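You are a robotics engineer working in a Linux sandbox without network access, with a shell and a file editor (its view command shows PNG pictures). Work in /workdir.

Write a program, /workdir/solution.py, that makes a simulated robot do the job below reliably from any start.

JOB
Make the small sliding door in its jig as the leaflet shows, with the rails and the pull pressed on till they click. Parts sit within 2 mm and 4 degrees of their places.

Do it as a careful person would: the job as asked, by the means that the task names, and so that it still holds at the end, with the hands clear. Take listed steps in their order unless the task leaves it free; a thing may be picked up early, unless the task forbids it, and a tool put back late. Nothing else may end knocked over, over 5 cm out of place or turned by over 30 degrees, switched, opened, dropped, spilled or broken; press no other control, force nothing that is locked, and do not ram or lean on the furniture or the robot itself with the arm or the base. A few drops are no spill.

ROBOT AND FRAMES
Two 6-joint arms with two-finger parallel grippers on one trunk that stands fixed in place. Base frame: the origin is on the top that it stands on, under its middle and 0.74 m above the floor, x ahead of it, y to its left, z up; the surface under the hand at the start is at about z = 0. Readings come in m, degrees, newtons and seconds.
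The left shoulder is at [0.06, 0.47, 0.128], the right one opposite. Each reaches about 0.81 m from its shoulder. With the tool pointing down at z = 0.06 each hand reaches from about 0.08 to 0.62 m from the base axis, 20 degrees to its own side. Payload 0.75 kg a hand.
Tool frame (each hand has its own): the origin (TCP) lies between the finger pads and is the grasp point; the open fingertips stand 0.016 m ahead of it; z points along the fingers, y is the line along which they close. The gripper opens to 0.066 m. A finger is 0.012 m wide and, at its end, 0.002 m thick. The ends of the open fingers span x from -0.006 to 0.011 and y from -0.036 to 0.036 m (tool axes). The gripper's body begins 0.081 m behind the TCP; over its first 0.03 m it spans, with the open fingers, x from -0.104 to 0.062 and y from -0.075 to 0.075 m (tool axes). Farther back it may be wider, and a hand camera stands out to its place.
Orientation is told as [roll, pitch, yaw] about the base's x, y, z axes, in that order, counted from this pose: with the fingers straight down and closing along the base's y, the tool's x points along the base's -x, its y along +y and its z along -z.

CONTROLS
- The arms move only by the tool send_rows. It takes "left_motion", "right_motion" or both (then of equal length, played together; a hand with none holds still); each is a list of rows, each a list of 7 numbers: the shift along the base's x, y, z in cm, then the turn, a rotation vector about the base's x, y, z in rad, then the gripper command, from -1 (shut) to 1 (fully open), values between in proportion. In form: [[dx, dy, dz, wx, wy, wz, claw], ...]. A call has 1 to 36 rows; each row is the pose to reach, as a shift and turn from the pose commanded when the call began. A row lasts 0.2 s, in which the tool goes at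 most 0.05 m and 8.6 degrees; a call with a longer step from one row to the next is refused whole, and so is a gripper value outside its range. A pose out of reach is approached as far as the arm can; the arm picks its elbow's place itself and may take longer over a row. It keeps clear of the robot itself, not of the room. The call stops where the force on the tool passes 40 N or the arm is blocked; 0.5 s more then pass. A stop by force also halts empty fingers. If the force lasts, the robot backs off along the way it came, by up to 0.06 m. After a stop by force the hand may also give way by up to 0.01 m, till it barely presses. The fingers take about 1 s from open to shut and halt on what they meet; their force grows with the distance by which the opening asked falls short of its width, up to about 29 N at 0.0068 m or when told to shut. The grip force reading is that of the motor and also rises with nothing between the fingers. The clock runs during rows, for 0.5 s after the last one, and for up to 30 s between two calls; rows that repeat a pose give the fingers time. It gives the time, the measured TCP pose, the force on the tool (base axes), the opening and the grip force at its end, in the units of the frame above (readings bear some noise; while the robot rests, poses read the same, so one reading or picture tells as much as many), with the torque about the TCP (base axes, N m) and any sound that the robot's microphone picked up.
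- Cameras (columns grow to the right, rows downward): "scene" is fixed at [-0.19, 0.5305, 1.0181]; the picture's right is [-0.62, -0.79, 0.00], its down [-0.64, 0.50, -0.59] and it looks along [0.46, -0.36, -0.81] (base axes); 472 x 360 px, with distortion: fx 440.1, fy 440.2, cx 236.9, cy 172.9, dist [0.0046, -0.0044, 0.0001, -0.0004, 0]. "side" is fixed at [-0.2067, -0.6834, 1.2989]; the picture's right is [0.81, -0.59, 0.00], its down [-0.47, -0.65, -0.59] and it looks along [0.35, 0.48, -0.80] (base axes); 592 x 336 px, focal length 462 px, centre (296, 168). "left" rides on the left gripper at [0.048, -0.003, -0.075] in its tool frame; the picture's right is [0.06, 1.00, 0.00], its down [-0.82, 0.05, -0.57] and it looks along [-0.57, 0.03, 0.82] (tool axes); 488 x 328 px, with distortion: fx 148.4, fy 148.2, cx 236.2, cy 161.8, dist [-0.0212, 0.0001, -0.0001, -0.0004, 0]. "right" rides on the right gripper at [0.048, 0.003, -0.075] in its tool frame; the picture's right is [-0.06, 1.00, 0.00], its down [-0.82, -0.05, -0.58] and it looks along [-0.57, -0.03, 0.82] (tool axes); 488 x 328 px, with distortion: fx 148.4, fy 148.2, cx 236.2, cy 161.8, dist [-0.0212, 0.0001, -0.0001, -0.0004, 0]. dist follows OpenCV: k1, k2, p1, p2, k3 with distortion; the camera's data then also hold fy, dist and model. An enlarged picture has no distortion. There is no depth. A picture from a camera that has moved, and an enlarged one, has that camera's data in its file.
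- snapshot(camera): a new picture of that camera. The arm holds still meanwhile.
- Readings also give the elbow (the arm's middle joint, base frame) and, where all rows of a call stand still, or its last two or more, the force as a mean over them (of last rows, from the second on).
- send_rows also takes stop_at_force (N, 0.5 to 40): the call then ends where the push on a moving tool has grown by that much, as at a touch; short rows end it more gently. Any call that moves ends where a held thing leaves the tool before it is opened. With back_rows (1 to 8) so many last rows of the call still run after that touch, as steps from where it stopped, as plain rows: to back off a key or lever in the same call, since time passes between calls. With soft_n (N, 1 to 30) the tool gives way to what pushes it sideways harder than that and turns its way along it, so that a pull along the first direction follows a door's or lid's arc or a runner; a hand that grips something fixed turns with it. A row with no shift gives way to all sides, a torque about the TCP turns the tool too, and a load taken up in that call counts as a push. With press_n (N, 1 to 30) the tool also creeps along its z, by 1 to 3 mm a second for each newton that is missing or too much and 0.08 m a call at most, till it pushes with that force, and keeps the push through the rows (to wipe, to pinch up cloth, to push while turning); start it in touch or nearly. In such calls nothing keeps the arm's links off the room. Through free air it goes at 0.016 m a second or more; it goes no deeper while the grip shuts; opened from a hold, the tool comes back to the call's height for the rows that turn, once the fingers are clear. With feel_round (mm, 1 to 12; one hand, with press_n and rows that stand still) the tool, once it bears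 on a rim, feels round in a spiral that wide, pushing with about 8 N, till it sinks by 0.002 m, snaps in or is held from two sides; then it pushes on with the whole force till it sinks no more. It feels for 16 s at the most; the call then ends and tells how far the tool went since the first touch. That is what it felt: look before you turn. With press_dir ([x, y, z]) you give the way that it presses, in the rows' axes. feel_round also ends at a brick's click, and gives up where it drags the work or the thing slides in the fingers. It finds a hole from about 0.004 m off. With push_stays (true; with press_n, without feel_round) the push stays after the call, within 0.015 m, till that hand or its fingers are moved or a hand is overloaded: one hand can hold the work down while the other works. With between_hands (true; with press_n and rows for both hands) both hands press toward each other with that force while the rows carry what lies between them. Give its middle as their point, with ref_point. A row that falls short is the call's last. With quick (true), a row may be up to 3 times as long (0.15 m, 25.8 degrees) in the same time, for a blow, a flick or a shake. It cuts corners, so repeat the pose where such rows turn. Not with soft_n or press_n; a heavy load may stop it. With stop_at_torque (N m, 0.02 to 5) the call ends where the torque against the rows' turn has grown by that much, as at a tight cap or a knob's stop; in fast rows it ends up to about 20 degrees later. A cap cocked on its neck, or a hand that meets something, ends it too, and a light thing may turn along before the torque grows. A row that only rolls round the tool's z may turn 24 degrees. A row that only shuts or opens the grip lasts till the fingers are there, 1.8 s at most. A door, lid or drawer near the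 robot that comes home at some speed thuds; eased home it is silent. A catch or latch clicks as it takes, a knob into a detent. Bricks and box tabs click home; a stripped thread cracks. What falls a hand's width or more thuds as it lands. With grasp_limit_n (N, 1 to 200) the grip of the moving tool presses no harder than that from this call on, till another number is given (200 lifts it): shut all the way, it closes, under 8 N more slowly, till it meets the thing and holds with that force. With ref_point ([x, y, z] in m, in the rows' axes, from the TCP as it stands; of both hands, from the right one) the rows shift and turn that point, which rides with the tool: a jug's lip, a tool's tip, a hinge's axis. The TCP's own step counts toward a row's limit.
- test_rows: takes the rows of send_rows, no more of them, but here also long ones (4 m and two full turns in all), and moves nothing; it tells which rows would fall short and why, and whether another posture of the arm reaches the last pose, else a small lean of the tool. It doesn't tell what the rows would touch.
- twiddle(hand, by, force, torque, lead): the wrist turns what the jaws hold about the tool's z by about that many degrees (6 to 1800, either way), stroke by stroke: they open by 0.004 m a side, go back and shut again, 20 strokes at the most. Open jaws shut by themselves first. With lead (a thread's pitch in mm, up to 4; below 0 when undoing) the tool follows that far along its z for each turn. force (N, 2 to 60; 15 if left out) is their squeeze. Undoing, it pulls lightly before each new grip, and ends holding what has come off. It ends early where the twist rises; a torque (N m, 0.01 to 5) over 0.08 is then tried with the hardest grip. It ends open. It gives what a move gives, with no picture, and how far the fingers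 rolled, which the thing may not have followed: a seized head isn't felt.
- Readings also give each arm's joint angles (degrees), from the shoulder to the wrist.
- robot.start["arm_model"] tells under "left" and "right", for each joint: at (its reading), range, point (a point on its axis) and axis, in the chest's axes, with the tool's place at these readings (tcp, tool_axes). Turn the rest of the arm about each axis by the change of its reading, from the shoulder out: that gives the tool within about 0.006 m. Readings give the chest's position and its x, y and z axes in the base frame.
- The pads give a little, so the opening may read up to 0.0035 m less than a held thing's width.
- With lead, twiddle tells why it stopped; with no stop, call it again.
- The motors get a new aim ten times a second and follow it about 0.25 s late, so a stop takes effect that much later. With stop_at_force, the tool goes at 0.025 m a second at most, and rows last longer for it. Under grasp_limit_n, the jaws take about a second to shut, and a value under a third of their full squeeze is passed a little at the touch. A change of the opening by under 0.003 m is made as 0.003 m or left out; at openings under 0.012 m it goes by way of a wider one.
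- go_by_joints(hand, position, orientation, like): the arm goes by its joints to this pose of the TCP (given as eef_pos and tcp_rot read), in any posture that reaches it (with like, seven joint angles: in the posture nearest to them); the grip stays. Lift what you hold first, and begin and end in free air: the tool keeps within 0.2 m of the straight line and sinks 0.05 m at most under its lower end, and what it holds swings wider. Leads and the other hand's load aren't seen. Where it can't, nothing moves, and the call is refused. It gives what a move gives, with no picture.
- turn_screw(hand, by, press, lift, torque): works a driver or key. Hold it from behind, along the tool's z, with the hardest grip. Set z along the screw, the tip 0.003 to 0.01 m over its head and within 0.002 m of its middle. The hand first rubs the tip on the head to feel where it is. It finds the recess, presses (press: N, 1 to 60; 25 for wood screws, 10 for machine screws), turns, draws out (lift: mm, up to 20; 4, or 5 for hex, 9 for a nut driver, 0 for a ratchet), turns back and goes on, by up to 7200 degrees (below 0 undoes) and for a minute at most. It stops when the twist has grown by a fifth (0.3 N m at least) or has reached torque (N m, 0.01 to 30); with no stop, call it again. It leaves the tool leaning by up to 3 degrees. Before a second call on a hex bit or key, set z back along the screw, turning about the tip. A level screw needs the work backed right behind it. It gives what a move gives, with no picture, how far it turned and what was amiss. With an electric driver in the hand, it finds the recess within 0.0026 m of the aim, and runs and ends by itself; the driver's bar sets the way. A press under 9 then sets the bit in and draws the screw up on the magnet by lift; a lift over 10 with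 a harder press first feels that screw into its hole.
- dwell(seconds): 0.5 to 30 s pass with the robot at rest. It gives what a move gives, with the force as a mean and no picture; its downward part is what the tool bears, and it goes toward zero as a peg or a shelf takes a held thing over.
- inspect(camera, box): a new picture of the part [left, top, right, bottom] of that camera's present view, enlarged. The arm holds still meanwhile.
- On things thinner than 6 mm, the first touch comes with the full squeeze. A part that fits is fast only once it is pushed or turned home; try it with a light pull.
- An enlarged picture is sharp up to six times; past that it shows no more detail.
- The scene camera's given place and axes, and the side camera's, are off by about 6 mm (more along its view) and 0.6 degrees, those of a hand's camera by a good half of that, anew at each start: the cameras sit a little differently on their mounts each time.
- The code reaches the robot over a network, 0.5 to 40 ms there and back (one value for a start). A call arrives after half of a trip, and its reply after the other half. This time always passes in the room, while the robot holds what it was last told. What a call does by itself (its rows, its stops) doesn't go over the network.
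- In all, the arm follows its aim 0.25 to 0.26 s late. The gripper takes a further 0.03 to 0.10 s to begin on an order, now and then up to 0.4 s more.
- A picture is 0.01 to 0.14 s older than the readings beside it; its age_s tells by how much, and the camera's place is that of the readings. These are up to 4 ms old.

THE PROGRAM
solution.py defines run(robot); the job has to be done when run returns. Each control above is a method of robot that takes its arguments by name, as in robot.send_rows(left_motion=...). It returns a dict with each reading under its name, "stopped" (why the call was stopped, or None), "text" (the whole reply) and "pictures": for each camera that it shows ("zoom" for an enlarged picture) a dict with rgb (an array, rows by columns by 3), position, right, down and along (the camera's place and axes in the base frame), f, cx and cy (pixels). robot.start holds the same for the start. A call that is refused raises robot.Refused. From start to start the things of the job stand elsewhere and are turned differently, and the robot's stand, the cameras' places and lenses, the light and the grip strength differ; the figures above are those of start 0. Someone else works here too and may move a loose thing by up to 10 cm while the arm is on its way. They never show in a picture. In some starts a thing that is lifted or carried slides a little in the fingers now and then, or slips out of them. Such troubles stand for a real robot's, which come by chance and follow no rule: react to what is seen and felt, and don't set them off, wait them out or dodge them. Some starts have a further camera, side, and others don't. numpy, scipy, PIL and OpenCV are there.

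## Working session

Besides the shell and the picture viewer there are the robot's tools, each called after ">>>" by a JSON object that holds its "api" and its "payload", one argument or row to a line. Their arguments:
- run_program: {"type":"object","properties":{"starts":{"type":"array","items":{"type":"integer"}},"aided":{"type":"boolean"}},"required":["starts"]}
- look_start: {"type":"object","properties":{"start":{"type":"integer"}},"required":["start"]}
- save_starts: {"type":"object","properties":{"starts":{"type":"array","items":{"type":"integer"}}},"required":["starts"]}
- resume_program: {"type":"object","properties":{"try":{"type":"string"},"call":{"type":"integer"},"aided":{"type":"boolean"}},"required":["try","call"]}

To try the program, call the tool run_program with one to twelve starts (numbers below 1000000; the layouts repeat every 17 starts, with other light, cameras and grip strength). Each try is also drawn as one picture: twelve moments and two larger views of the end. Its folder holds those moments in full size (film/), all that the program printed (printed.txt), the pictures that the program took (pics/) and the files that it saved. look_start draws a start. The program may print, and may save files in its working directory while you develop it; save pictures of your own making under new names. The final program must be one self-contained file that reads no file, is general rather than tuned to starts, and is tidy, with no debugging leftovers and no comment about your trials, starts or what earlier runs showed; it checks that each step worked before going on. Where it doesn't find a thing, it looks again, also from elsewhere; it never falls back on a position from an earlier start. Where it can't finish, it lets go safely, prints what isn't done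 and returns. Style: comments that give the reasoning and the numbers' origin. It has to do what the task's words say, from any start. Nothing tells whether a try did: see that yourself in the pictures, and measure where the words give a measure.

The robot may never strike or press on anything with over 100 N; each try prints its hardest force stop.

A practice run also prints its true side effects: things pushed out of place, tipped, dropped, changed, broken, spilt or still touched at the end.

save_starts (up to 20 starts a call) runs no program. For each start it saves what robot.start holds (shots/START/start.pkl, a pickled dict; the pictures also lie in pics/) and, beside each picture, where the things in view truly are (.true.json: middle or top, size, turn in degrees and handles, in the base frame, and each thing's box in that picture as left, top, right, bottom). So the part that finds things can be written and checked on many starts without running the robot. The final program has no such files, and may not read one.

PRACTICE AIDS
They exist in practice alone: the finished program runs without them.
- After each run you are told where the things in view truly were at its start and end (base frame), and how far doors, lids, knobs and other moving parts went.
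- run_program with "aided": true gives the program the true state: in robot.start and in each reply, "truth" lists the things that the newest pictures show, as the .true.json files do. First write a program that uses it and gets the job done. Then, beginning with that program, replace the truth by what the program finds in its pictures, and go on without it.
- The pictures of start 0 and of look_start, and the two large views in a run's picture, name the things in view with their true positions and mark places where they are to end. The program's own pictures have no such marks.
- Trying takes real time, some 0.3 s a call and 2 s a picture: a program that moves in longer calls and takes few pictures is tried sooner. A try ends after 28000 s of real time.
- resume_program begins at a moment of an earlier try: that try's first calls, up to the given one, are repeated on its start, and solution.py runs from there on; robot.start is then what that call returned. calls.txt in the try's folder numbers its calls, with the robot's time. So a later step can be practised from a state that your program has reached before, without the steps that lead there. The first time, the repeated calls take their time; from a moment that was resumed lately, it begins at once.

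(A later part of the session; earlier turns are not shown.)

```bash
cd /workdir/dev && sed -n 1,290p p5_job.py
```

```text
# ---------------------------------------------------------------- the job

# The leaflet's steps, each with the places of its parts in the door's frame.
STEPS = [(BLUE_STRIP, [flat(0, 0.0282, RECESS_Z)]),
         (RED_STRIP, [flat(0, -0.0282, RECESS_Z)]),
         (LONG_RAIL, [flat(0, y, CORE[2]) for y in (-0.0618, 0.0618)]),
         (SHORT_RAIL, [flat(x, 0, CORE[2], np.pi / 2) for x in (-0.140, 0.140)]),
         (PULL, [flat(HOLE_X, 0, CORE[2] - PULL.boss)])]
# Fingertips (x, y, z), heading and lean of the left hand for pictures that together cover its half of the table.
OVERVIEWS = [(0.25, 0.08, 0.30, 0, 0), (0.30, 0.15, 0.28, -90, 0), (0.32, 0.50, 0.30, -90, 0),
             (0.24, 0.30, 0.27, 0, 18), (0.30, 0.30, 0.30, 0, -20)]
HOVER = 0.04  # height of the last look; lower down, the part's own shadow merges with its outline
HOPELESS = 60  # the cost of a plan that is some 5 cm out of reach or would strike something
TRIES = 8  # for each part

Plan = namedtuple("Plan", "cost arm grip goal direct")


class Part:
    """The part that is being worked on. Its pose is kept in the base frame or, while it is held, in the tool's."""

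    def __init__(self, belief, kind, T, cov):
        self.belief, self.kind = belief, kind
        self.rest(T, cov)

    def rest(self, T, cov, holder=None):
        self.anchor, self.holder = T, holder
        self.belief.renew("part", self.about_grip(cov))

    def about_grip(self, cov):
        """A held part turns about the fingertips, a lying one about its middle."""
        lever = adjoint(pose(carry(inv(self.anchor), TIP))) if self.holder else np.eye(6)
        return lever @ cov @ lever.T

    def where(self, mean):
        T = self.anchor @ from_vec(mean["part"])
        return self.holder.now.tool(mean) @ T if self.holder else T

    @property
    def pose(self):
        return self.where(self.belief.mean)

    @property
    def held(self):
        return self.anchor @ from_vec(self.belief.mean["part"])


def lying_flat(mm, degrees):
    """The spread of a part on a level surface. That gives its height far better than any picture does."""
    return spread([mm, mm, 0.2], [0.15, 0.15, degrees])


class Job:
    def __init__(self, robot):
        self.belief, self.obstacles = Belief(), Obstacles()
        self.arms = [Arm(robot, side, self.belief, self.obstacles) for side in ("right", "left")]
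        self.anchor = None  # the jig's pose as first found
        self.table = None  # the map of the table, for as long as it can be trusted
        self.fitted = []  # (kind, place) of the parts that are on the door
        self.origin, self.place = None, None  # where the present part was picked up, and where it is to go
        self.setbacks = dict.fromkeys(KINDS, 0)
        self.variety = np.random.default_rng(0)

    def jig_at(self, mean):
        return self.anchor @ from_vec(mean["jig"])

    def door_at(self, mean):
        return self.jig_at(mean) @ from_vec(mean["core"])

    @property
    def door(self):
        return self.door_at(self.belief.mean)

    def off(self, part, goal):
        return to_vec(inv(self.door @ goal) @ part.pose)

    def on_door(self, kind, T):
        spine = carry(inv(self.door) @ T, line((-kind.size[0], 0, 0), (kind.size[0], 0, 0)))
        return np.all(np.abs(spine[:, :2]) < JIG[:2], 1).any()

    def use(self, arm):
        for other in self.arms:
            if other is not arm:
                other.park()

    # ---- seeing

    def see(self, arm, pictures, where, model, share, surprise=None):
        """Fits a body's edges and takes the fit into the belief, if at least that share of the edges is found.

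        surprise names a block and a spread: what may have moved unforeseen if the body isn't where it was expected.
        """
        def seen(mean):
            return inv(arm.now.camera(mean)) @ where(mean)

        def fitted():
            expected, cov = self.belief.predict(seen, names)
            return Fit(pictures, model, expected, 2 * cov)

        names = arm.names + [name for name in ("jig", "core", "part") if name in self.belief.mean]
        fit, before = fitted(), self.belief.cov.copy()
        first = fit.share()  #DEV
        if surprise and fit.share() < 0.88:
            self.belief.loosen(*surprise)
            other = fitted()
            if other.share() > max(share, fit.share() + 0.1):
                fit = other
            else:
                self.belief.cov = before
        note('fit', fit=fit, what=where.__name__, good=fit.share() >= share and first == fit.share(), share=(first, fit.share()), d=to_vec(inv(seen(self.belief.mean)) @ fit.T) * U)  #DEV
        if fit.share() < share:
            return None
        self.belief.update(seen, names, fit)
        return fit

    def see_door(self, arm, pictures, part=None):
        """Fits the door with its jig, so that their edges aren't mixed up; the jig alone then shows the core's shift."""
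        def model(eye):
            jig = inv(from_vec(self.belief.mean["core"]))
            edges = core_edges() + [edge.moved(jig, "jig", 0.8 * MM) for edge in jig_edges(eye)]
            for number, (kind, place) in enumerate(self.fitted):
                for edge in kind.edges(carry(inv(place), eye)):
                    edge = edge.moved(place, str(number), LOOSE if isinstance(kind, Strip) else 0.2 * MM)
                    middle = edge.points.mean(0)
                    # Of a rail only the outer top edges stand out; the others lie in shadow or against the joint.
                    if isinstance(kind, Strip) or (middle[2] > CORE[2] + MM and any(np.abs(middle[:2]) > CORE[:2] - MM)):
                        edges.append(edge)
            return edges, boxes

        boxes = {str(number): bulk(kind.size, place, MM) for number, (kind, place) in enumerate(self.fitted)}
        if part:
            boxes["part"] = bulk(part.kind.size, inv(self.door) @ part.pose, 1.5 * MM)
        fit = self.see(arm, pictures, self.door_at, model, 0.45, ((arm.side, "play"), spread(3, 1)))
        boxes["core"] = bulk(CORE, np.eye(4), 0)
        if fit:
            self.see(arm, pictures, self.jig_at, lambda eye: (jig_edges(eye), boxes), 0.6)
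        return fit

    def see_part(self, arm, pictures, part):
        black = isinstance(part.kind, Rail)

        def model(eye):
            edges = part.kind.edges(eye)
            if black and not part.holder:
                edges = [edge.moved(np.eye(4), edge.name, SHADE) for edge in edges]
            rails = [bulk(kind.size, inv(part.pose) @ self.door @ place, MM, as_backdrop=black)
                     for kind, place in self.fitted if isinstance(kind, Rail)]
            return edges, dict(enumerate(rails))

        # Between the pads a part can only slide and pivot in their plane.
        surprise = spread([4, 0.3, 4], [1, 5, 0.3]) if part.holder else lying_flat(8, 3)
        return self.see(arm, pictures, part.where, model, 0.5, ("part", part.about_grip(surprise)))

    def find_door(self, arm, picture):
        """Finds the jig in one overview; the pull's hole tells which end is which."""
        for _, T in TableMap([(picture, arm.camera)]).jigs()[:2]:
            fits = [Fit([picture], lambda eye: (jig_edges(eye) + core_edges(), {}),
                        inv(arm.camera) @ T @ flat(0, 0, 0, turn), spread([6, 6, 12], 3)) for turn in (0, np.pi)]
            fit = max(fits, key=lambda fit: fit.share("hole"))
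            if fit.share() > 0.45 and fit.hit.sum() > 50 and fit.share("hole") > 0.5:
                T = arm.camera @ fit.T
                self.anchor = flat(*T[:2, 3], 0, yaw_of(T))
                self.belief.renew("jig", spread([50, 50, 0], [0, 0, 10]))
                self.belief.renew("core", spread([1, 1, 0], [0, 0, 0.4]))
                self.belief.update(lambda mean: inv(arm.now.camera(mean)) @ self.jig_at(mean), arm.names + ["jig"], fit)
                return

    def survey(self):
        """Maps the table with both hands' cameras. Seeing the jig from all these postures calibrates the arms."""
        views, first = [], self.anchor is None
        for arm in self.arms:
            self.use(arm)
            for number, (x, y, z, heading, lean) in enumerate(OVERVIEWS):
                arm.travel(hand_pose((x, y * arm.chain.sign, z), heading * DEG * arm.chain.sign, lean * DEG))
                if first and number in (0, 3):
                    arm.find_fingers()
                picture = arm.picture()
                if self.anchor is None:
                    self.find_door(arm, picture)
                else:
                    self.see_door(arm, [picture])
                views.append((picture, arm.now))
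        if self.anchor is None:
            raise Trouble("the jig wasn't found")
        self.table = TableMap([(picture, posture.camera(self.belief.mean)) for picture, posture in views])
        self.obstacles.leaflets = self.table.leaflet() or self.obstacles.leaflets
        note('leaflet', at=[to_vec(T) * U for T in self.obstacles.leaflets], door=to_vec(self.door) * U); keep_map(self.table)  #DEV

    def view(self, arm, part, heading, aside=0.0):
        """Looks at a lying part from above the end that is behind the hand, or from as near there as the arm gets."""
        options = []
        for back, up, share in itertools.product((0, -0.04, -0.08, 0.04), (0, 0.04), (1, 0.5)):
            tip = (-max(0.01, part.kind.size[0] - 0.06) - back, aside * share, 0.085 + up)
            tool = flat(*part.pose[:3, 3], heading) @ hand_pose(tip, 0)
            cost = (abs(back) + up) / 0.05 - share + self.strain(arm, arm.reachable(tool), FULL_STRETCH)
            options.append((cost, tool))
        self.use(arm)
        arm.travel(min(options, key=lambda option: option[0])[1])
        pictures = arm.pictures()
        if self.on_door(part.kind, part.pose):
            self.see_door(arm, pictures, part)
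        fit = self.see_part(arm, pictures, part)
        if not fit or (part.kind.period and fit.share("end") < 0.3):
            raise Trouble(f"the {part.kind.name} isn't where it was expected")
        return pictures, fit.T

    def review(self, arm, part, heading):
        """Two looks from either side also tell how high and how level a part lies."""
        for aside in (-0.055, 0.055):
            self.view(arm, part, heading, aside)
        note('lies', kind=part.kind.name, at=to_vec(inv(self.door) @ part.pose) * U)  #DEV

    def locate(self, kind, places):
        """The next part of this kind, confirmed and measured from close by."""
        found = self.table.parts(kind, [(other, self.door @ place) for other, place in self.fitted])
        note('seen', kind=kind.name, at=[np.r_[score * 100, to_vec(T)[[0, 1, 5]] * U[[0, 1, 5]]] for score, T in found])  #DEV
        found = [raised(T, CORE[2] if self.on_door(kind, T) else kind.rest_z) for _, T in found
                 if self.obstacles.room([T], np.zeros((1, 4)))[0] > 0  # not a drawing on the leaflet
                 and all(np.linalg.norm((T - gone)[:2, 3]) > 0.02 for gone in self.table.taken)]
        # Of the likeliest ones, one that lies loose on the door goes first, since it is in the way.
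        found[:len(places)] = sorted(found[:len(places)],
                                     key=lambda T: (not self.on_door(kind, T), self.plans(kind, T, places)[0].cost))
        for T in found:
            plan = self.plans(kind, T, places)[0]
            if plan.cost > HOPELESS:
                continue
            # After a setback a strip may be off its block; other parts lean on something only rarely.
            setbacks = self.setbacks[kind]
            astray = self.on_door(kind, T) or (setbacks and (isinstance(kind, Strip) or setbacks % 2 == 0))
            doubt = spread([10, 8, 10], [6, 6, 4]) if astray else lying_flat(9, 4)
            part, heading = Part(self.belief, kind, T, doubt), heading_of(T @ plan.grip)
            try:
                pictures, seen = self.view(plan.arm, part, heading)
                if isinstance(kind, Strip) and kind.lies_reversed(pictures, seen):
                    part.rest(part.pose @ flat(0, 0, 0, np.pi), doubt)
                    self.see_part(plan.arm, pictures, part)
                if astray:
                    part.rest(part.pose, doubt)
                    self.review(plan.arm, part, heading)
            except Trouble:
                continue
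            self.table.taken.append(T)
            return part
        raise Trouble(f"no {kind.name} was found within reach")

    def sight(self, arm, part, door=True):
        """Measures how a part sits in the fingers, and where the door is under it."""
        pictures = arm.pictures()
        self.belief.loosen("part", part.about_grip(spread([0.3, 0.05, 1], [0.2, 1, 0.05])))
        if not self.see_part(arm, pictures, part):
            raise Trouble(f"the {part.kind.name} isn't in the fingers as it should be")
        note('held', tip=carry(inv(part.held), TIP) * 1000, turn=to_vec(DOWN @ part.held)[3:] / DEG)  #DEV
        if door and not self.see_door(arm, pictures, part):
            raise Trouble("the door can't be made out")

    # ---- planning

    def strain(self, arm, tool, stretch):
        """A cost that sets in beyond this stretch, beyond 140 degrees of roll, or within 25 mm of an obstacle."""
        over = [(arm.chain.stretch(tool) - stretch) / 0.02, (abs(arm.chain.roll(tool)) - 140 * DEG) / (20 * DEG),
                (0.025 - self.obstacles.room([tool], HAND_BALLS)[0]) / 0.02]
        return 3 * np.sum(np.maximum(over, 0) ** 3)

    def destination(self, kind, T, arm, grip, places):
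        """The best goal for a part taken from pose T with this grip.

        Where this arm or this grip won't do for its place, it is laid on the middle of the door, within reach of both.
        """
        tip, lean = carry(grip, TIP), np.arccos(min(1, -grip[2, 2]))
        # Pressing needs an upright hand, fingertips that don't stand out below, and the near end in the camera's view.
        able = isinstance(kind, Strip) or (lean < 10 * DEG and tip[2] > kind.tip_z - 5 * MM
                                           and kind.size[0] - tip @ grip[:3, 0] < 0.061)
        goals = [(place, True) for place in places if able]
        if not isinstance(kind, Strip):
            midway = np.clip(inv(self.door)[0, 3], -0.06, 0.045) * (kind is not LONG_RAIL)
            goals.append((flat(midway, 0, CORE[2]), False))
        plans = []
        for (place, direct), turn in itertools.product(goals, np.arange(0, 2 * np.pi, kind.period or np.pi / 4)):
            goal = place @ flat(0, 0, 0, turn)
            tool = self.door @ goal @ grip
            swing = abs(arm.chain.roll(tool) - arm.chain.roll(T @ grip)) + abs(arm.chain.roll(tool))
            cost = self.strain(arm, tool, 0.563) if direct else self.strain(arm, tool, 0.575) + 4
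            plans.append(Plan(cost + 0.1 * swing, arm, grip, goal, direct))
        return min(plans, key=lambda plan: plan.cost)

    def plans(self, kind, T, places):
        """The ways to take a part at pose T onto the door, cheapest first. A grip is the tool in the part's frame."""
        headings = np.arange(0, 2 * np.pi, np.pi if kind.period else np.pi / 4)
```

```bash
cd /workdir/dev && sed -n 291,542p p5_job.py; cat rec2.py
```

```text
        plans = []
        for arm, heading, back, lean in itertools.product(self.arms, headings, kind.grips, (0, -15, 15, -30, 30)):
            grip = flat(0, 0, 0, heading) @ hand_pose((-back, 0, kind.tip_z + 0.005 * abs(lean) * DEG), 0, lean * DEG)
            cost = self.strain(arm, T @ grip, 0.575) + abs(back - kind.grips[0]) / 0.03 + abs(lean) / 20
            cost += self.variety.uniform(0, max(0, self.setbacks[kind] - 1))  # what failed twice isn't just repeated
            plan = self.destination(kind, T, arm, grip, places) if cost < HOPELESS else Plan(1, arm, grip, None, False)
            plans.append(plan._replace(cost=plan.cost + cost))
        return sorted(plans, key=lambda plan: plan.cost)

    # ---- doing

    def pick(self, part, arm, grip):
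        kind = part.kind
        self.view(arm, part, heading_of(part.pose @ grip))
        arm.travel(raised(part.pose @ grip, HOVER))
        if not self.see_part(arm, arm.pictures(), part):
            raise Trouble(f"the {kind.name} has moved")
        arm.grip(kind.opening)
        if not arm.steer(raised(part.pose @ grip, 0.016), within=1.5 * MM):
            raise Trouble(f"the hand can't get over the {kind.name}")
        arm.steer(part.pose @ grip, within=4 * MM)
        held = inv(arm.tool) @ part.pose
        along, _, up, _, pitch, _ = to_vec(grip @ held)
        if kind.tip_z - up > kind.size[2] - MM:
            raise Trouble(f"the fingers can't get down beside the {kind.name}")
        arm.ease()
        arm.grip(0)
        note('gripped', w=arm.now.opening, miss=to_vec(grip @ held) * U, tip=carry(inv(held), TIP) * 1000)  #DEV
        if not -5 * MM < arm.now.opening - 2 * kind.size[1] < 2 * MM:  # the pads give by up to 3.5 mm
            raise Trouble(f"the fingers missed the {kind.name}")
        # The closing fingers centre the part and square it up, so only the errors in their plane remain.
        held = inv(grip) @ pose((along, 0, up), (0, pitch, 0)) if kind.period else shifted(held, (0, -held[1, 3], 0))
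        part.rest(held, spread([3 if isinstance(kind, Rail) else 1, 1, 1], [1, 1, 0.5]), arm)
        arm.load, self.origin = part, part.pose
        arm.rise()
        self.sight(arm, part, door=False)

    def lower(self, part, arm, touch):
        """Brings a held part down to a pose in the door's frame."""
        tool = self.door @ raised(touch, HOVER) @ inv(part.held)
        arm.travel(tool @ pose((-0.02 * (part.kind is PULL), 0, 0)))  # right over it, the pull would hide its hole
        self.sight(arm, part)
        if not arm.steer(arm.over(self.door @ touch, 0.012), part.held):
            raise Trouble(f"the {part.kind.name} can't be brought over its place")
        arm.sink(touch[2, 3] + 0.006, part.held)
        arm.align(self.door @ touch, part.held, part.kind.size[0] * bool(part.kind.period), 0.5 * MM)
        note('hover', d=self.off(part, touch) * U)  #DEV
        arm.sink(touch[2, 3], part.held)
        note('touch', d=self.off(part, touch) * U, push=arm.now.push)  #DEV

    def put(self, part, plan):
        kind, arm, goal = part.kind, plan.arm, plan.goal
        if isinstance(kind, Strip):
            # The fingers find no room in the recess: the strip drops in from just above, a little toward its own wall.
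            drop = kind.travel + 2 * MM - min(0, carry(inv(part.held), TIP)[2])
            above = shifted(goal, (0, -0.6 * MM * kind.notch_side, drop))
            self.lower(part, arm, above)
            arm.align(self.door @ raised(above, self.off(part, above)[2]), part.held, kind.size[0], 0.6 * MM)
        elif plan.direct:
            self.place = goal
            self.insert(part, arm, goal)
        else:
            self.lower(part, arm, goal)
        note('down', d=self.off(part, goal) * U, push=arm.now.push, k=arm.clicked)  #DEV
        if plan.direct:
            part.rest(self.door @ raised(goal, kind.travel / 4), spread([2, 2, 3], 5 if kind is PULL else [3, 1.5, 1]))
        else:
            part.rest(self.door @ goal, lying_flat(3, 2))
        self.release(arm)

    def insert(self, part, arm, goal):
        """Gets a rail onto its pegs, or the pull into its hole, and presses a rail home."""
        def astray():
            return np.linalg.norm(self.off(part, goal)[:2]) > 4.5 * MM

        def entered():
            return arm.clicked or (self.off(part, goal)[2] < part.kind.entry and not astray())

        # The fingers reach under the pull's flange, so they can't take it the last 5 mm.
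        depth = goal[2, 3] + (0.005 if part.kind is PULL else -0.01)
        for _ in range(3):
            self.lower(part, arm, raised(goal, part.kind.travel))
            arm.sink(depth, part.held, 12)
            note('light', d=self.off(part, goal) * U, push=arm.now.push, k=arm.clicked)  #DEV
            for _ in range(2):  # a short rail may catch twice: on the long rails and on its pegs
                if not entered() and not astray():
                    arm.ease()
                    arm.send([arm.aim] * 3, press_n=12, feel_round=3, press_dir=[0, 0, -1])
                    note('felt', d=self.off(part, goal) * U, push=arm.now.push, k=arm.clicked)  #DEV
            if entered():
                break
            arm.back_off()
        else:
            raise Trouble(f"the {part.kind.name} won't go down into its place")
        # Above 22 N a rail would slide in the fingers. Twisting lets its far end find the second peg.
        for twist in (0, 0.7, -1.4, 2.1, -2.8, 1.4):
            if not arm.clicked and part.kind is not PULL:
                arm.bend(np.eye(6)[5] * twist * DEG)
                arm.sink(depth, part.held, 22)
                note('twist', d=self.off(part, goal) * U, push=arm.now.push, k=arm.clicked)  #DEV

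    def release(self, arm):
        arm.load = None
        arm.ease()
        arm.grip(min(FULL_OPENING, arm.now.opening + 0.014))  # no wider, with other parts close by
        arm.rise()
        arm.grip(FULL_OPENING)
        if self.anchor is not None:
            self.belief.loosen("core", spread([0.7, 0.7, 0], [0, 0, 0.2]))

    def touch(self, point, yaw):
        """Sets shut fingertips on a point of the door, with the arm that does it most easily."""
        tips, options = pose(TIP), []
        for arm, turn in itertools.product(self.arms, (0, np.pi)):
            tool = hand_pose(point, yaw + turn)
            cost = self.strain(arm, self.door @ tool, 0.54) + 0.1 * abs(arm.chain.roll(self.door @ tool))
            options.append((cost + 0.5 * arm.parked, arm, tool))
        _, arm, tool = min(options, key=lambda option: option[0])
        self.use(arm)
        arm.travel(self.door @ raised(tool, HOVER))
        if not self.see_door(arm, [arm.picture()]):
            raise Trouble("the door can't be made out")
        arm.grip(0)
        if not arm.steer(arm.over(self.door @ tool @ tips, 0.012), tips):
            raise Trouble("the fingertips can't get over the door")
        arm.align(self.door @ tool @ tips, tips, 0, MM)
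        arm.sink(point[2] - 0.015, tips)
        return arm

    def withdraw(self, arm):
        arm.back_off()
        self.release(arm)

    def press(self, part, place):
        """Presses a part that sits in its place till it clicks; 34 N stay under the arm's own stop at 40."""
        arm = self.touch(carry(place, (0, 0, part.kind.size[2] + 0.002)), yaw_of(place) * bool(part.kind.period))
        arm.sink(0, pose(TIP), 34)
        note('pressed', at=carry(inv(self.door @ place) @ arm.tool, TIP) * 1000, push=arm.now.push, k=arm.clicked)  #DEV
        self.withdraw(arm)

    def settle(self, part, place):
        """Slides a strip with the fingertips till it lies flat in the recess, along its own wall."""
        kind, outward = part.kind, -part.kind.notch_side
        for _ in range(6):
            off = carry(inv(self.door @ place) @ part.pose, corners(kind)) - corners(kind)
            note('settle', off=off * 1000)  #DEV
            ends = off.reshape(2, 2, 3).mean(1)
            level = off[:, 2].max() < 2 * MM  # a corner on the recess's rim would be 4 mm high
            if level and np.abs(ends[:, :2]).max() < 1.3 * MM and min(ends[:, 1] * outward) > -0.4 * MM:
                return True
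            ways = (0, 0.5 * MM * outward) - ends[:, :2]
            worse = np.abs(ways[:, 1]).argmax()
            x, way = (0.16 * worse - 0.08, ways[worse]) if np.ptp(ways[:, 1]) > 2 * MM else (0, ways.mean(0))
            arm = self.touch(carry(place, (x, 0, kind.size[2] + 0.002)), 0)
            arm.drag(self.door[:3, :2] @ way * (1 + 1.5 * MM / np.linalg.norm(way)))
            heading = heading_of(arm.tool)
            self.withdraw(arm)
            part.rest(part.pose, spread([3, 3, 2], [3, 1.5, 1]))
            self.review(arm, part, heading)
        return False

    def nearly_at(self, part, places):
        for place in places:
            off = inv(self.door @ place) @ part.pose
            turn = wrap(yaw_of(off), part.kind.period) if part.kind.period else 0
            if np.linalg.norm(off[:2, 3]) + abs(turn) * part.kind.size[0] < part.kind.nearly:
                return place
        return None

    def install(self, kind, places):
        """Brings one part to one of these places; a rail or the pull is there once it has clicked."""
        part = self.locate(kind, places)
        for _ in range(4):
            self.place = self.nearly_at(part, places)
            if self.place is not None and not isinstance(kind, Strip):
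                self.press(part, self.place)
                if self.clicked:
                    return
                self.belief.loosen("part", spread(2, 2))
            elif self.place is not None and self.settle(part, self.place):
                return
            plans = (plan for plan in self.plans(kind, part.pose, places)[:40] if plan.cost < HOPELESS)
            plan = next((plan for plan in plans if plan.arm.allows(part.pose @ plan.grip)), None)
            if plan is None:
                raise Trouble(f"the {kind.name} lies out of reach")
            note('plan', kind=kind.name, cost=plan.cost, arm=plan.arm.side, at=to_vec(part.pose) * U, grip=to_vec(plan.grip @ DOWN) * U, goal=to_vec(plan.goal)[[0, 1, 5]] * U[[0, 1, 5]], direct=plan.direct)  #DEV
            self.pick(part, plan.arm, plan.grip)
            self.put(part, self.destination(kind, part.pose, plan.arm, inv(part.held), places))
            if self.clicked:
                return
            self.review(plan.arm, part, heading_of(plan.arm.tool))
        raise Trouble(f"the {kind.name} doesn't stay where it is put")

    @property
    def clicked(self):
        return any(arm.clicked for arm in self.arms)

    def let_go(self, arm):
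        """Lays a held part back where it was picked up, or failing that straight down, and lifts the hand clear."""
        with suppress(Trouble):
            arm.ease()
            if arm.load:
                arm.travel(raised(self.origin, 0.025) @ inv(arm.load.held))
                arm.steer(self.origin, arm.load.held, 4 * MM)
                arm.load = None
        with suppress(Trouble):
            if arm.load:
                arm.sink(0, pose(TIP))
        with suppress(Trouble):
            if not arm.parked:
                self.release(arm)

    def missing(self):
        """The steps that are left, each with its free places."""
        steps = [(kind, [place for place in places
                         if all(np.linalg.norm((place - done)[:3, 3]) > MM for _, done in self.fitted)])
                 for kind, places in STEPS]
        return [(kind, places) for kind, places in steps if places]

    def attempt(self, kind, places):
        """One go at the next part. After any trouble the table is mapped anew, since things may have moved."""
        for arm in self.arms:
            arm.clicked = False
        try:
            if self.table is None:
                self.survey()
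            self.install(kind, places)
        except Trouble as trouble:
            print(f"Setback: {trouble}.")
            note('TROUBLE', why=trouble)  #DEV
            self.table = None
            for arm in self.arms:
                self.let_go(arm)
            if not self.clicked:
                self.setbacks[kind] += 1
                if kind is RED_STRIP:
                    self.fitted = []  # the blue strip lies loose as yet, so it is checked again
                return
        note('DONE', kind=kind.name)  #DEV
        self.fitted.append((kind, self.place))
        self.setbacks[kind] = 0


def run(robot):
    job = Job(robot)
    while job.missing() and max(job.setbacks.values()) < TRIES:
        job.attempt(*job.missing()[0])
    for arm in job.arms:
        with suppress(Trouble):
            arm.park()
    left = [kind.name for kind, places in job.missing() for _ in places]
    print("Not done: " + ", ".join(left) + "." if left else "The door is assembled.")


import pickle as _pk, time as _tm
U = np.r_[[1000] * 3, [57.2958] * 3]
np.set_printoptions(precision=1, suppress=True, linewidth=250, floatmode='fixed')
_S = dict(call=0, pic=0, t=0)
_log = open('log.txt', 'w'); _f = open('log.pkl', 'wb')
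def _fmt(v):
    if isinstance(v, np.ndarray): return '[' + ' '.join(f'{x:.1f}' for x in v.ravel()) + ']'
    if isinstance(v, (float, np.floating)): return f'{v:.4g}'
    if isinstance(v, dict): return '{' + ' '.join(f'{k}:{_fmt(x)}' for k, x in sorted(v.items())) + '}'
    if isinstance(v, (list, tuple)): return '/'.join(map(_fmt, v))
    return str(v)
def note(name, fit=None, **kw):
    if name == 'seen': _S['kind'] = kw['kind']
    if fit is not None and hasattr(fit, 'probes'):
        p = fit.probes; uv = p.each(Picture.project, carry(fit.T, p.points))
        for n in np.unique(p.source):
            _pk.dump(('note:fit', dict(pic=_S['pic'] - len(p.pictures) + 1 + n, uv=uv[p.source == n], hit=fit.hit[p.source == n]), None), _f)
        kw['found'] = {str(n): (int(fit.hit[fit.names == n].sum()), int((fit.names == n).sum())) for n in set(fit.names)}
    if name in ('hover', 'touch', 'light', 'felt', 'twist', 'down', 'lies', 'pressed', 'DONE', 'held', 'TROUBLE') and 'moved' in _S: kw['T'] = _S['moved']
    print(f"c{_S['call']} p{_S['pic']} t{_S['t']:.0f} {name}", *(f'{k}={_fmt(v)}' for k, v in kw.items()), file=_log, flush=True)
def keep_map(t):
    np.save(f"map{_S['call']}.npy", t.colours.astype(np.float16))
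class _Rec:
    def __init__(s, robot):
        s._r = robot; s.start = robot.start; s.Refused = robot.Refused; s._put('start', {}, robot.start)
    def _put(s, name, kw, r):
        if isinstance(r, dict):
            r = dict(r); r['pictures'] = {c: {**p, 'rgb': cv2.imencode('.png', p['rgb'], [cv2.IMWRITE_PNG_COMPRESSION, 1])[1].tobytes()} for c, p in (r.get('pictures') or {}).items()}
        _pk.dump((name, kw, r), _f); _f.flush()
    def __getattr__(s, name):
        f = getattr(s._r, name)
        def call(**kw):
            _S['call'] += 1
            try: r = f(**kw)
            except s.Refused as e:
                s._put(name, kw, str(e)); note('REFUSED', why=str(e)); raise
            _S['pic'] += name in ('snapshot', 'inspect'); _S['t'] = r.get('time', _S['t'])
            s._put(name, kw, r)
            for t in r.get('truth') or []:
                if 'centre' not in t: continue
                key = f"{t['name'].split()[0]}:" + ','.join(str(round(v)) for v in (*np.multiply(t['centre'], 1000), t.get('yaw', 0), t.get('tilt', 0)))
                if key not in _S.get('last', {key}) and t['name'].split()[-1] == _S.get('kind', '').split(' ')[-1] and (key not in _S['ever'] or not r.get('pictures') and not _S['fresh']): _S['moved'] = key
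                _S.setdefault('next', set()).add(key); _S.setdefault('ever', set()).add(key)
            _S['last'], _S['next'], _S['fresh'] = _S.get('next', set()), set(), bool(r.get('pictures'))
            if name != 'send_rows' and r.get('heard'): note('HEARD', what=r['heard'], by=name)
            if name == 'send_rows':
                odd = [l for l in r['text'].split('\n') if l and not l.startswith(('left_', 'right_', 'chest', 'time', 'truth', 'stops so far')) and 'joints allow' not in l]
                if odd or r['stopped']: note('TEXT', text=' | '.join(odd)[:300])
            return r
        return call
def _wrap(name):
    f = getattr(Job, name)
    def g(s, arm, pictures, part=None):
        n = arm.now
        _pk.dump(('note:state', dict(name=name, pic=_S['pic'], n=len(pictures), side=arm.side, now={k: v for k, v in vars(n).items() if k != 'chain'}, mean=dict(s.belief.mean), cov=s.belief.cov,
                  anchor=s.anchor, fitted=[(k.name, T) for k, T in s.fitted], part=part and (part.kind.name, part.anchor, bool(part.holder))), None), _f)
        return f(s, arm, pictures, part)
    setattr(Job, name, g)
_wrap('see_door'); _wrap('see_part')
_run = run
def run(robot):
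    _run(_Rec(robot)); note('end', cpu=_tm.process_time())
```

```bash
cd /workdir && ls runs | tail -8; N=130 W=200 K='plan|TROUBLE|DONE|gripped|light|felt|down|lies|pressed|HEARD|TEXT|hover' ./L 015_38
```

```text
014_start12
014_start7
015_start35
015_start37
015_start38
015_start39
015_start40
015_start42
c33 p17 plan kind=blue strip cost=0.6909 arm=right at=[170.6 -295.8 16.0 0.0 -0.0 109.4] grip=[-12.3 0.0 13.0 0.0 0.0 0.0] goal=[0.0 28.2 0.0] direct=True
c64 p23 gripped w=0.0551 miss=[-0.1 0.2 0.5 0.0 0.2 0.0] tip=[-14.9 -0.2 -3.5]
c92 p29 hover d=[1.5 -0.3 5.8 -0.5 -1.0 -0.1] T=blue:253,72,31,-90,1
c102 p29 down d=[-0.1 0.5 8.3 -0.1 -0.0 0.1] push=1.685 k=False T=blue:253,71,24,-90,0
c113 p35 lies kind=blue strip at=[-0.5 26.8 13.8 -0.2 -0.0 0.1] T=blue:253,69,16,-90,0
c161 p42 lies kind=blue strip at=[0.6 28.8 13.9 -0.4 -0.0 0.1] T=blue:251,70,16,-90,0
c161 p42 DONE kind=blue strip T=blue:251,70,16,-90,0
c167 p45 plan kind=red strip cost=1.615 arm=left at=[231.4 456.6 16.0 0.0 -0.0 90.0] grip=[-10.3 0.0 12.1 -46.6 0.0 173.9] goal=[0.0 -28.2 0.0] direct=True
c200 p51 gripped w=0.0551 miss=[-0.1 -0.5 -0.5 0.2 0.0 -0.3] tip=[0.1 0.5 0.1]
c226 p57 hover d=[-1.5 -0.2 6.2 -0.4 0.5 -0.1] T=red:309,69,28,-90,1
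c230 p57 down d=[-0.2 -0.3 6.3 -0.2 0.2 -0.2] push=6.162 k=False T=red:308,70,23,-90,1
c243 p63 lies kind=red strip at=[0.1 -28.7 9.1 -0.8 -2.4 -0.1] T=red:308,70,16,-90,0
c243 p63 DONE kind=red strip T=red:308,70,16,-90,0
c248 p66 plan kind=long rail cost=0.04966 arm=left at=[121.7 108.2 0.0 -0.0 0.0 83.3] grip=[92.3 -0.0 18.5 0.0 0.0 180.0] goal=[0.0 61.8 0.0] direct=True
c278 p72 gripped w=0.0191 miss=[-0.4 -0.5 -0.3 -0.1 0.2 0.1] tip=[95.4 0.4 3.1]
c304 p78 hover d=[-1.4 -0.8 5.4 -0.2 1.0 0.1] T=long:219,68,36,90,1
c313 p78 light d=[1.7 0.5 -2.2 0.7 -1.3 -0.0] push=13.79 k=False T=long:218,71,25,90,0
c323 p78 down d=[0.7 0.4 -3.1 0.7 -1.5 -0.1] push=23.95 k=False T=long:219,70,25,90,0
c343 p84 lies kind=long rail at=[1.2 64.3 19.0 9.8 0.4 0.1] T=long:218,70,25,90,0
c344 p84 plan kind=long rail cost=0.03976 arm=right at=[206.3 73.6 19.0 7.3 8.1 90.5] grip=[-92.3 0.0 18.5 0.0 0.0 0.0] goal=[0.0 61.8 0.0] direct=True
c372 p90 gripped w=0.0201 miss=[1.6 -1.7 1.4 -0.3 -0.3 -0.2] tip=[-96.6 1.4 1.7]
c410 p96 hover d=[-0.0 -0.2 2.5 0.2 -0.1 -0.1] T=long:219,69,34,90,0
c422 p96 light d=[-0.5 1.1 -1.7 0.4 0.9 0.2] push=13.21 k=False T=long:218,69,25,90,0
c434 p96 down d=[-0.2 0.3 -2.6 0.5 1.2 -0.2] push=24.11 k=False T=long:218,69,25,90,0
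c459 p102 lies kind=long rail at=[-1.1 57.3 13.6 3.3 -2.5 0.5] T=long:218,69,25,90,0
c460 p102 plan kind=long rail cost=0.0387 arm=right at=[213.9 70.8 13.6 4.5 0.6 91.1] grip=[-92.3 0.0 18.5 0.0 0.0 0.0] goal=[0.0 61.8 0.0] direct=True
c494 p108 gripped w=0.0195 miss=[0.2 -1.0 -1.5 0.0 -0.1 -0.0] tip=[-95.2 0.9 4.2]
c531 p114 hover d=[1.3 -0.4 4.4 0.0 -0.8 -0.0] T=long:219,70,36,90,1
c544 p114 light d=[0.3 0.1 -1.6 0.4 0.5 0.2] push=15.23 k=False T=long:219,69,25,90,0
c555 p114 down d=[1.1 -0.6 -2.1 0.3 0.7 0.1] push=22.01 k=False T=long:219,70,25,90,0
c580 p120 lies kind=long rail at=[-0.2 63.1 22.8 8.6 1.3 0.6] T=long:219,71,25,90,0
c581 p120 plan kind=long rail cost=0.04057 arm=right at=[208.9 72.4 22.8 5.7 7.8 91.2] grip=[-92.3 0.0 18.5 0.0 0.0 0.0] goal=[0.0 61.8 0.0] direct=True
c609 p126 gripped w=0.0195 miss=[2.1 0.2 1.6 -0.2 -0.4 0.3] tip=[-97.1 0.3 1.6]
c643 p132 hover d=[0.4 0.3 2.7 -0.1 -0.3 -0.1] T=long:219,69,33,90,0
c653 p132 light d=[0.5 0.8 -0.7 0.1 0.7 0.1] push=12.46 k=False T=long:219,70,25,90,0
c669 p132 down d=[1.9 1.2 -8.6 0.2 0.9 0.4] push=23.66 k=False T=long:219,71,25,90,0
c692 p138 lies kind=long rail at=[-0.3 59.1 18.3 -10.5 -0.3 0.2] T=long:219,70,25,90,0
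c692 p138 TROUBLE why=the long rail doesn't stay where it is put T=long:219,70,25,90,0
c728 p157 lies kind=long rail at=[0.7 68.8 36.0 0.4 6.5 -1.9] T=long:219,70,25,90,0
c729 p157 plan kind=long rail cost=0.04048 arm=right at=[203.1 73.2 36.0 -4.9 5.3 88.9] grip=[-92.3 0.0 18.5 0.0 0.0 0.0] goal=[0.0 61.8 0.0] direct=True
c759 p163 gripped w=0 miss=[-1.3 -0.4 0.0 -0.2 0.2 -0.2] tip=[-93.7 -0.0 2.0]
c759 p163 TROUBLE why=the fingers missed the long rail T=long:219,70,25,90,0
c794 p182 lies kind=long rail at=[1.5 57.0 34.8 -0.7 -5.6 -1.5] T=long:219,70,25,90,0
c795 p182 plan kind=long rail cost=0.7696 arm=right at=[214.8 74.3 34.8 3.9 -4.9 89.3] grip=[-92.3 0.0 18.5 0.0 0.0 0.0] goal=[0.0 61.8 0.0] direct=True
c824 p188 gripped w=0.0188 miss=[3.0 -0.3 2.5 -0.1 -0.6 0.2] tip=[-97.9 0.6 1.0]
c853 p194 hover d=[0.1 -0.0 3.0 -0.1 -0.1 0.1] T=long:280,67,28,90,0
c856 p194 down d=[0.8 0.7 -0.9 0.1 0.0 0.1] push=0.5347 k=False T=long:280,68,24,90,0
c867 p200 lies kind=long rail at=[-1.8 1.3 18.2 0.0 -0.0 0.7] T=long:280,67,24,90,0
c868 p200 plan kind=long rail cost=0.1088 arm=right at=[269.4 70.2 18.2 0.0 0.0 91.3] grip=[-92.3 0.0 18.5 0.0 0.0 0.0] goal=[0.0 61.8 0.0] direct=True
c896 p206 gripped w=0.0191 miss=[0.5 -1.4 0.4 0.1 0.1 -0.3] tip=[-95.5 0.9 1.9]
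c931 p212 hover d=[0.3 -0.3 4.5 0.2 -0.4 0.2] T=long:219,69,36,90,0
c944 p212 light d=[-0.6 0.9 -1.3 0.7 0.6 -0.0] push=13.23 k=False T=long:218,69,25,90,0
c957 p212 down d=[-0.1 1.2 -2.0 0.9 0.8 0.3] push=24.81 k=False T=long:218,69,25,90,0
c984 p218 lies kind=long rail at=[-0.3 64.3 20.2 9.2 0.2 0.1] T=long:218,69,25,90,0
c1015 p219 TEXT text=heard: snap
c1015 p219 pressed at=[1.0 -1.0 12.4] push=20.4 k=True T=long:218,69,24,90,0
c1030 p219 DONE kind=long rail T=long:219,69,24,90,0
c1035 p222 plan kind=long rail cost=0.1543 arm=left at=[338.1 449.0 0.0 0.0 -0.0 106.6] grip=[92.3 -0.0 18.5 0.0 0.0 180.0] goal=[0.0 -61.8 0.0] direct=True
c1063 p228 gripped w=0.0191 miss=[0.4 -0.5 -0.3 0.0 0.0 0.2] tip=[94.6 0.2 2.9]
c1088 p234 hover d=[-0.6 -0.4 4.5 -0.2 0.5 0.1] T=long:343,69,36,-90,1
c1099 p234 light d=[1.0 0.3 -1.7 0.7 -0.6 0.2] push=12.38 k=False T=long:342,70,25,-90,0
c1103 p234 TEXT text=heard: snap
c1103 p234 down d=[0.4 -0.2 -2.5 0.8 -0.7 0.3] push=19.04 k=True T=long:342,70,24,-90,0
c1115 p234 DONE kind=long rail T=long:342,70,24,-90,0
c1121 p237 plan kind=short rail cost=0.1527 arm=right at=[412.7 -231.3 -0.0 0.0 -0.0 126.3] grip=[-2.7 0.0 18.5 0.0 0.0 180.0] goal=[-140.0 0.0 90.0] direct=True
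c1152 p243 gripped w=0.0191 miss=[-0.6 -0.4 1.0 0.1 -0.2 -0.2] tip=[0.6 0.4 1.5]
c1178 p249 hover d=[-0.5 -1.4 5.3 -0.9 0.5 -0.1] T=short:281,-70,42,90,1
c1188 p249 light d=[-0.4 1.1 7.5 0.0 -0.2 0.2] push=13.42 k=False T=short:280,-72,32,90,5
c1194 p249 felt d=[-0.9 -0.1 -0.4 0.4 0.2 -0.3] push=6.855 k=True T=short:281,-71,24,90,0
c1194 p249 down d=[-0.9 -0.1 -0.4 0.4 0.2 -0.3] push=6.855 k=True T=short:281,-71,24,90,0
c1198 p249 DONE kind=short rail T=long:343,70,24,-90,0
c1203 p252 plan kind=short rail cost=4.101 arm=right at=[310.9 -201.1 -0.0 -0.0 0.0 105.0] grip=[2.7 0.0 18.5 0.0 0.0 0.0] goal=[-60.0 0.0 0.0] direct=False
c1232 p258 gripped w=0.0191 miss=[0.6 -0.5 0.9 -0.3 -0.0 0.1] tip=[-0.6 0.5 1.6]
c1258 p264 hover d=[0.9 -0.3 6.4 -0.5 -1.0 -0.0] T=short:281,9,31,-180,1
c1260 p264 down d=[-0.2 0.1 -0.7 -0.2 -0.2 0.1] push=-0.7146 k=False T=short:281,8,24,-180,0
c1271 p270 lies kind=short rail at=[-61.3 1.1 18.0 0.0 0.0 1.0] T=short:281,8,24,-180,0
c1272 p270 plan kind=short rail cost=0.2186 arm=left at=[270.6 11.0 18.0 -0.0 0.0 91.7] grip=[-2.7 0.0 18.5 0.0 0.0 180.0] goal=[140.0 0.0 90.0] direct=True
c1300 p276 gripped w=0.0191 miss=[-0.0 -0.6 -0.3 -0.0 0.1 -0.1] tip=[0.0 0.6 2.8]
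c1325 p282 hover d=[-0.7 1.2 5.6 0.8 0.6 0.0] T=short:280,208,42,-90,2
c1334 p282 light d=[-0.4 -0.4 7.7 -0.3 -0.5 0.1] push=13.36 k=False T=short:280,210,32,-90,4
c1339 p282 felt d=[-1.4 0.1 -0.2 0.0 0.1 -0.0] push=4.812 k=True T=long:219,69,24,90,0
c1339 p282 down d=[-1.4 0.1 -0.2 0.0 0.1 -0.0] push=4.812 k=True T=long:219,69,24,90,0
c1343 p282 DONE kind=short rail T=long:219,69,24,90,0
c1349 p285 plan kind=pull cost=4.06 arm=right at=[350.0 -380.3 0.1 0.0 -0.0 55.3] grip=[1.9 -1.9 23.0 0.0 0.0 -45.0] goal=[-60.0 0.0 0.0] direct=False
c1379 p291 gripped w=0.0386 miss=[0.9 -0.3 1.0 -0.1 -0.3 0.1] tip=[-0.9 0.3 6.0]
c1417 p297 hover d=[0.6 -0.2 4.6 -0.5 -0.4 0.3] T=brass:280,9,30,146,2
c1420 p297 down d=[-0.8 -0.4 -0.6 -0.5 0.2 0.2] push=1.505 k=False T=brass:281,8,25,146,1
c1431 p303 lies kind=pull at=[-61.7 0.2 18.3 -0.0 0.1 0.1] T=brass:281,8,25,146,0
c1432 p303 plan kind=pull cost=0.03637 arm=left at=[271.9 10.6 18.3 -0.1 0.1 90.7] grip=[-1.9 -1.9 23.0 -0.0 -0.0 -135.0] goal=[95.1 0.0 0.0] direct=True
c1459 p309 gripped w=0.038 miss=[-1.2 -1.0 -0.0 0.0 0.3 0.0] tip=[1.1 1.0 7.0]
c1464 p312 TROUBLE why=the pull slipped out of the fingers T=brass:278,11,25,149,0
c1500 p331 lies kind=pull at=[-61.9 3.6 13.8 -3.0 3.6 -7.4] T=brass:278,11,25,149,0
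c1501 p331 plan kind=pull cost=0.02487 arm=left at=[268.5 10.3 13.8 -5.1 0.5 83.2] grip=[-1.9 -1.9 23.0 -0.0 -0.0 -135.0] goal=[95.1 0.0 0.0] direct=True
c1531 p337 gripped w=0.0383 miss=[-1.7 0.3 2.5 0.0 0.1 -0.1] tip=[1.7 -0.3 4.5]
c1562 p343 hover d=[-0.8 -1.2 5.2 -1.2 0.8 0.1] T=brass:281,164,30,155,3
c1569 p343 light d=[-0.5 0.1 10.2 -0.2 0.0 -0.0] push=15.1 k=False T=brass:279,164,24,155,3
c1575 p343 TEXT text=the left tool went since the first touch: [0.0009, -0.0005, -0.0002]
c1575 p343 felt d=[-2.0 -1.9 10.2 -0.6 0.5 0.5] push=10.81 k=False T=brass:280,164,24,152,3
c1580 p343 TEXT text=the left tool went since the first touch: [-0.0003, 0.0, 0.0001]
c1580 p343 felt d=[-2.7 -2.0 10.6 -1.1 1.9 -0.7] push=11.34 k=False T=brass:281,163,24,151,3
c1614 p346 hover d=[-0.4 -0.7 4.0 -0.3 0.7 0.4] T=brass:281,164,28,151,7
c1621 p346 light d=[-0.7 -0.3 12.1 -0.0 0.5 0.4] push=12.21 k=False T=brass:282,164,25,151,7
c1626 p346 TEXT text=the left tool went since the first touch: [0.0012, -0.0004, -0.0001]
c1626 p346 felt d=[-1.0 -1.8 11.9 -0.1 0.8 1.2] push=8.811 k=False T=brass:283,164,25,152,7
c1629 p346 TEXT text=the left tool went since the first touch: [0.0008, -0.0001, -0.0001]
c1629 p346 felt d=[-1.3 -2.8 12.0 -0.4 1.3 1.6] push=9.786 k=False T=brass:284,163,25,153,7
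c1667 p349 hover d=[-0.5 -0.6 4.7 -0.5 0.5 -0.3] T=brass:282,165,29,151,7
c1676 p349 light d=[0.6 0.3 11.8 0.1 -0.2 -0.1] push=13.79 k=False T=brass:281,165,25,151,7
c1683 p349 TEXT text=the left tool went since the first touch: [0.0006, -0.0012, -0.0001]
c1683 p349 felt d=[-1.3 -0.8 11.9 -0.3 0.3 1.1] push=10.07 k=False T=brass:282,163,25,152,7
c1686 p349 TEXT text=the left tool went since the first touch: [0.0013, -0.0004, 0.0002]
c1686 p349 felt d=[-2.0 -2.7 12.2 -0.6 1.0 -0.2] push=8.909 k=False T=brass:284,163,25,151,7
c1690 p349 TROUBLE why=the pull won't go down into its place T=brass:289,164,53,151,6
c1734 p362 TROUBLE why=no pull was found within reach T=brass:279,10,25,143,0
c1771 p381 lies kind=pull at=[-59.3 2.7 17.4 -1.7 3.5 -7.0] T=brass:279,10,25,143,0
c1772 p381 plan kind=pull cost=0.2495 arm=left at=[270.4 13.0 17.4 -4.0 1.4 83.5] grip=[-1.9 1.9 23.0 0.0 0.0 135.0] goal=[95.1 0.0 45.0] direct=True
c1799 p387 gripped w=0.0376 miss=[0.6 -1.3 0.0 -0.3 -0.2 0.2] tip=[-0.6 1.3 7.0]
c1804 p390 TROUBLE why=the pull slipped out of the fingers T=brass:282,70,25,168,0
c1841 p409 lies kind=pull at=[-2.9 -4.4 30.8 17.3 -4.2 8.5] T=brass:282,70,25,168,0
c1842 p409 plan kind=pull cost=0.1909 arm=left at=[277.0 69.5 30.8 17.2 10.6 98.3] grip=[-1.9 -1.9 23.0 -0.0 -0.0 -135.0] goal=[95.1 0.0 0.0] direct=True
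c1846 p412 TROUBLE why=the pull isn't where it was expected T=brass:282,70,25,168,0
c1883 p431 lies kind=pull at=[-3.0 -4.2 30.5 17.2 -2.5 8.4] T=brass:282,70,25,168,0
c1884 p431 plan kind=pull cost=0.8937 arm=left at=[276.7 69.3 30.5 15.7 11.9 98.2] grip=[0.0 2.7 23.0 0.0 0.0 90.0] goal=[95.1 0.0 45.0] direct=True
c1913 p437 gripped w=0 miss=[-1.5 -0.3 2.6 -0.0 0.1 -0.0] tip=[1.5 0.3 4.4]
c1913 p437 TROUBLE why=the fingers missed the pull T=brass:277,78,25,167,4
c1951 p456 lies kind=pull at=[15.5 6.7 20.1 -6.3 -2.8 9.5] T=brass:275,84,25,171,0
c1952 p456 plan kind=pull cost=0.4716 arm=left at=[265.6 87.9 20.1 -2.8 -7.4 100.0] grip=[-1.9 -1.9 23.0 -0.0 -0.0 -135.0] goal=[95.1 0.0 0.0] direct=True
c1960 p462 TROUBLE why=the pull has moved T=brass:275,84,25,171,0
c1997 p481 lies kind=pull at=[12.4 2.1 34.1 22.9 -12.2 7.2] T=brass:275,84,25,171,0
c1998 p481 plan kind=pull cost=0.7041 arm=left at=[270.2 84.7 34.1 28.0 8.8 96.1] grip=[-0.0 -2.7 23.0 -0.0 -0.0 -90.0] goal=[95.1 0.0 0.0] direct=True
```

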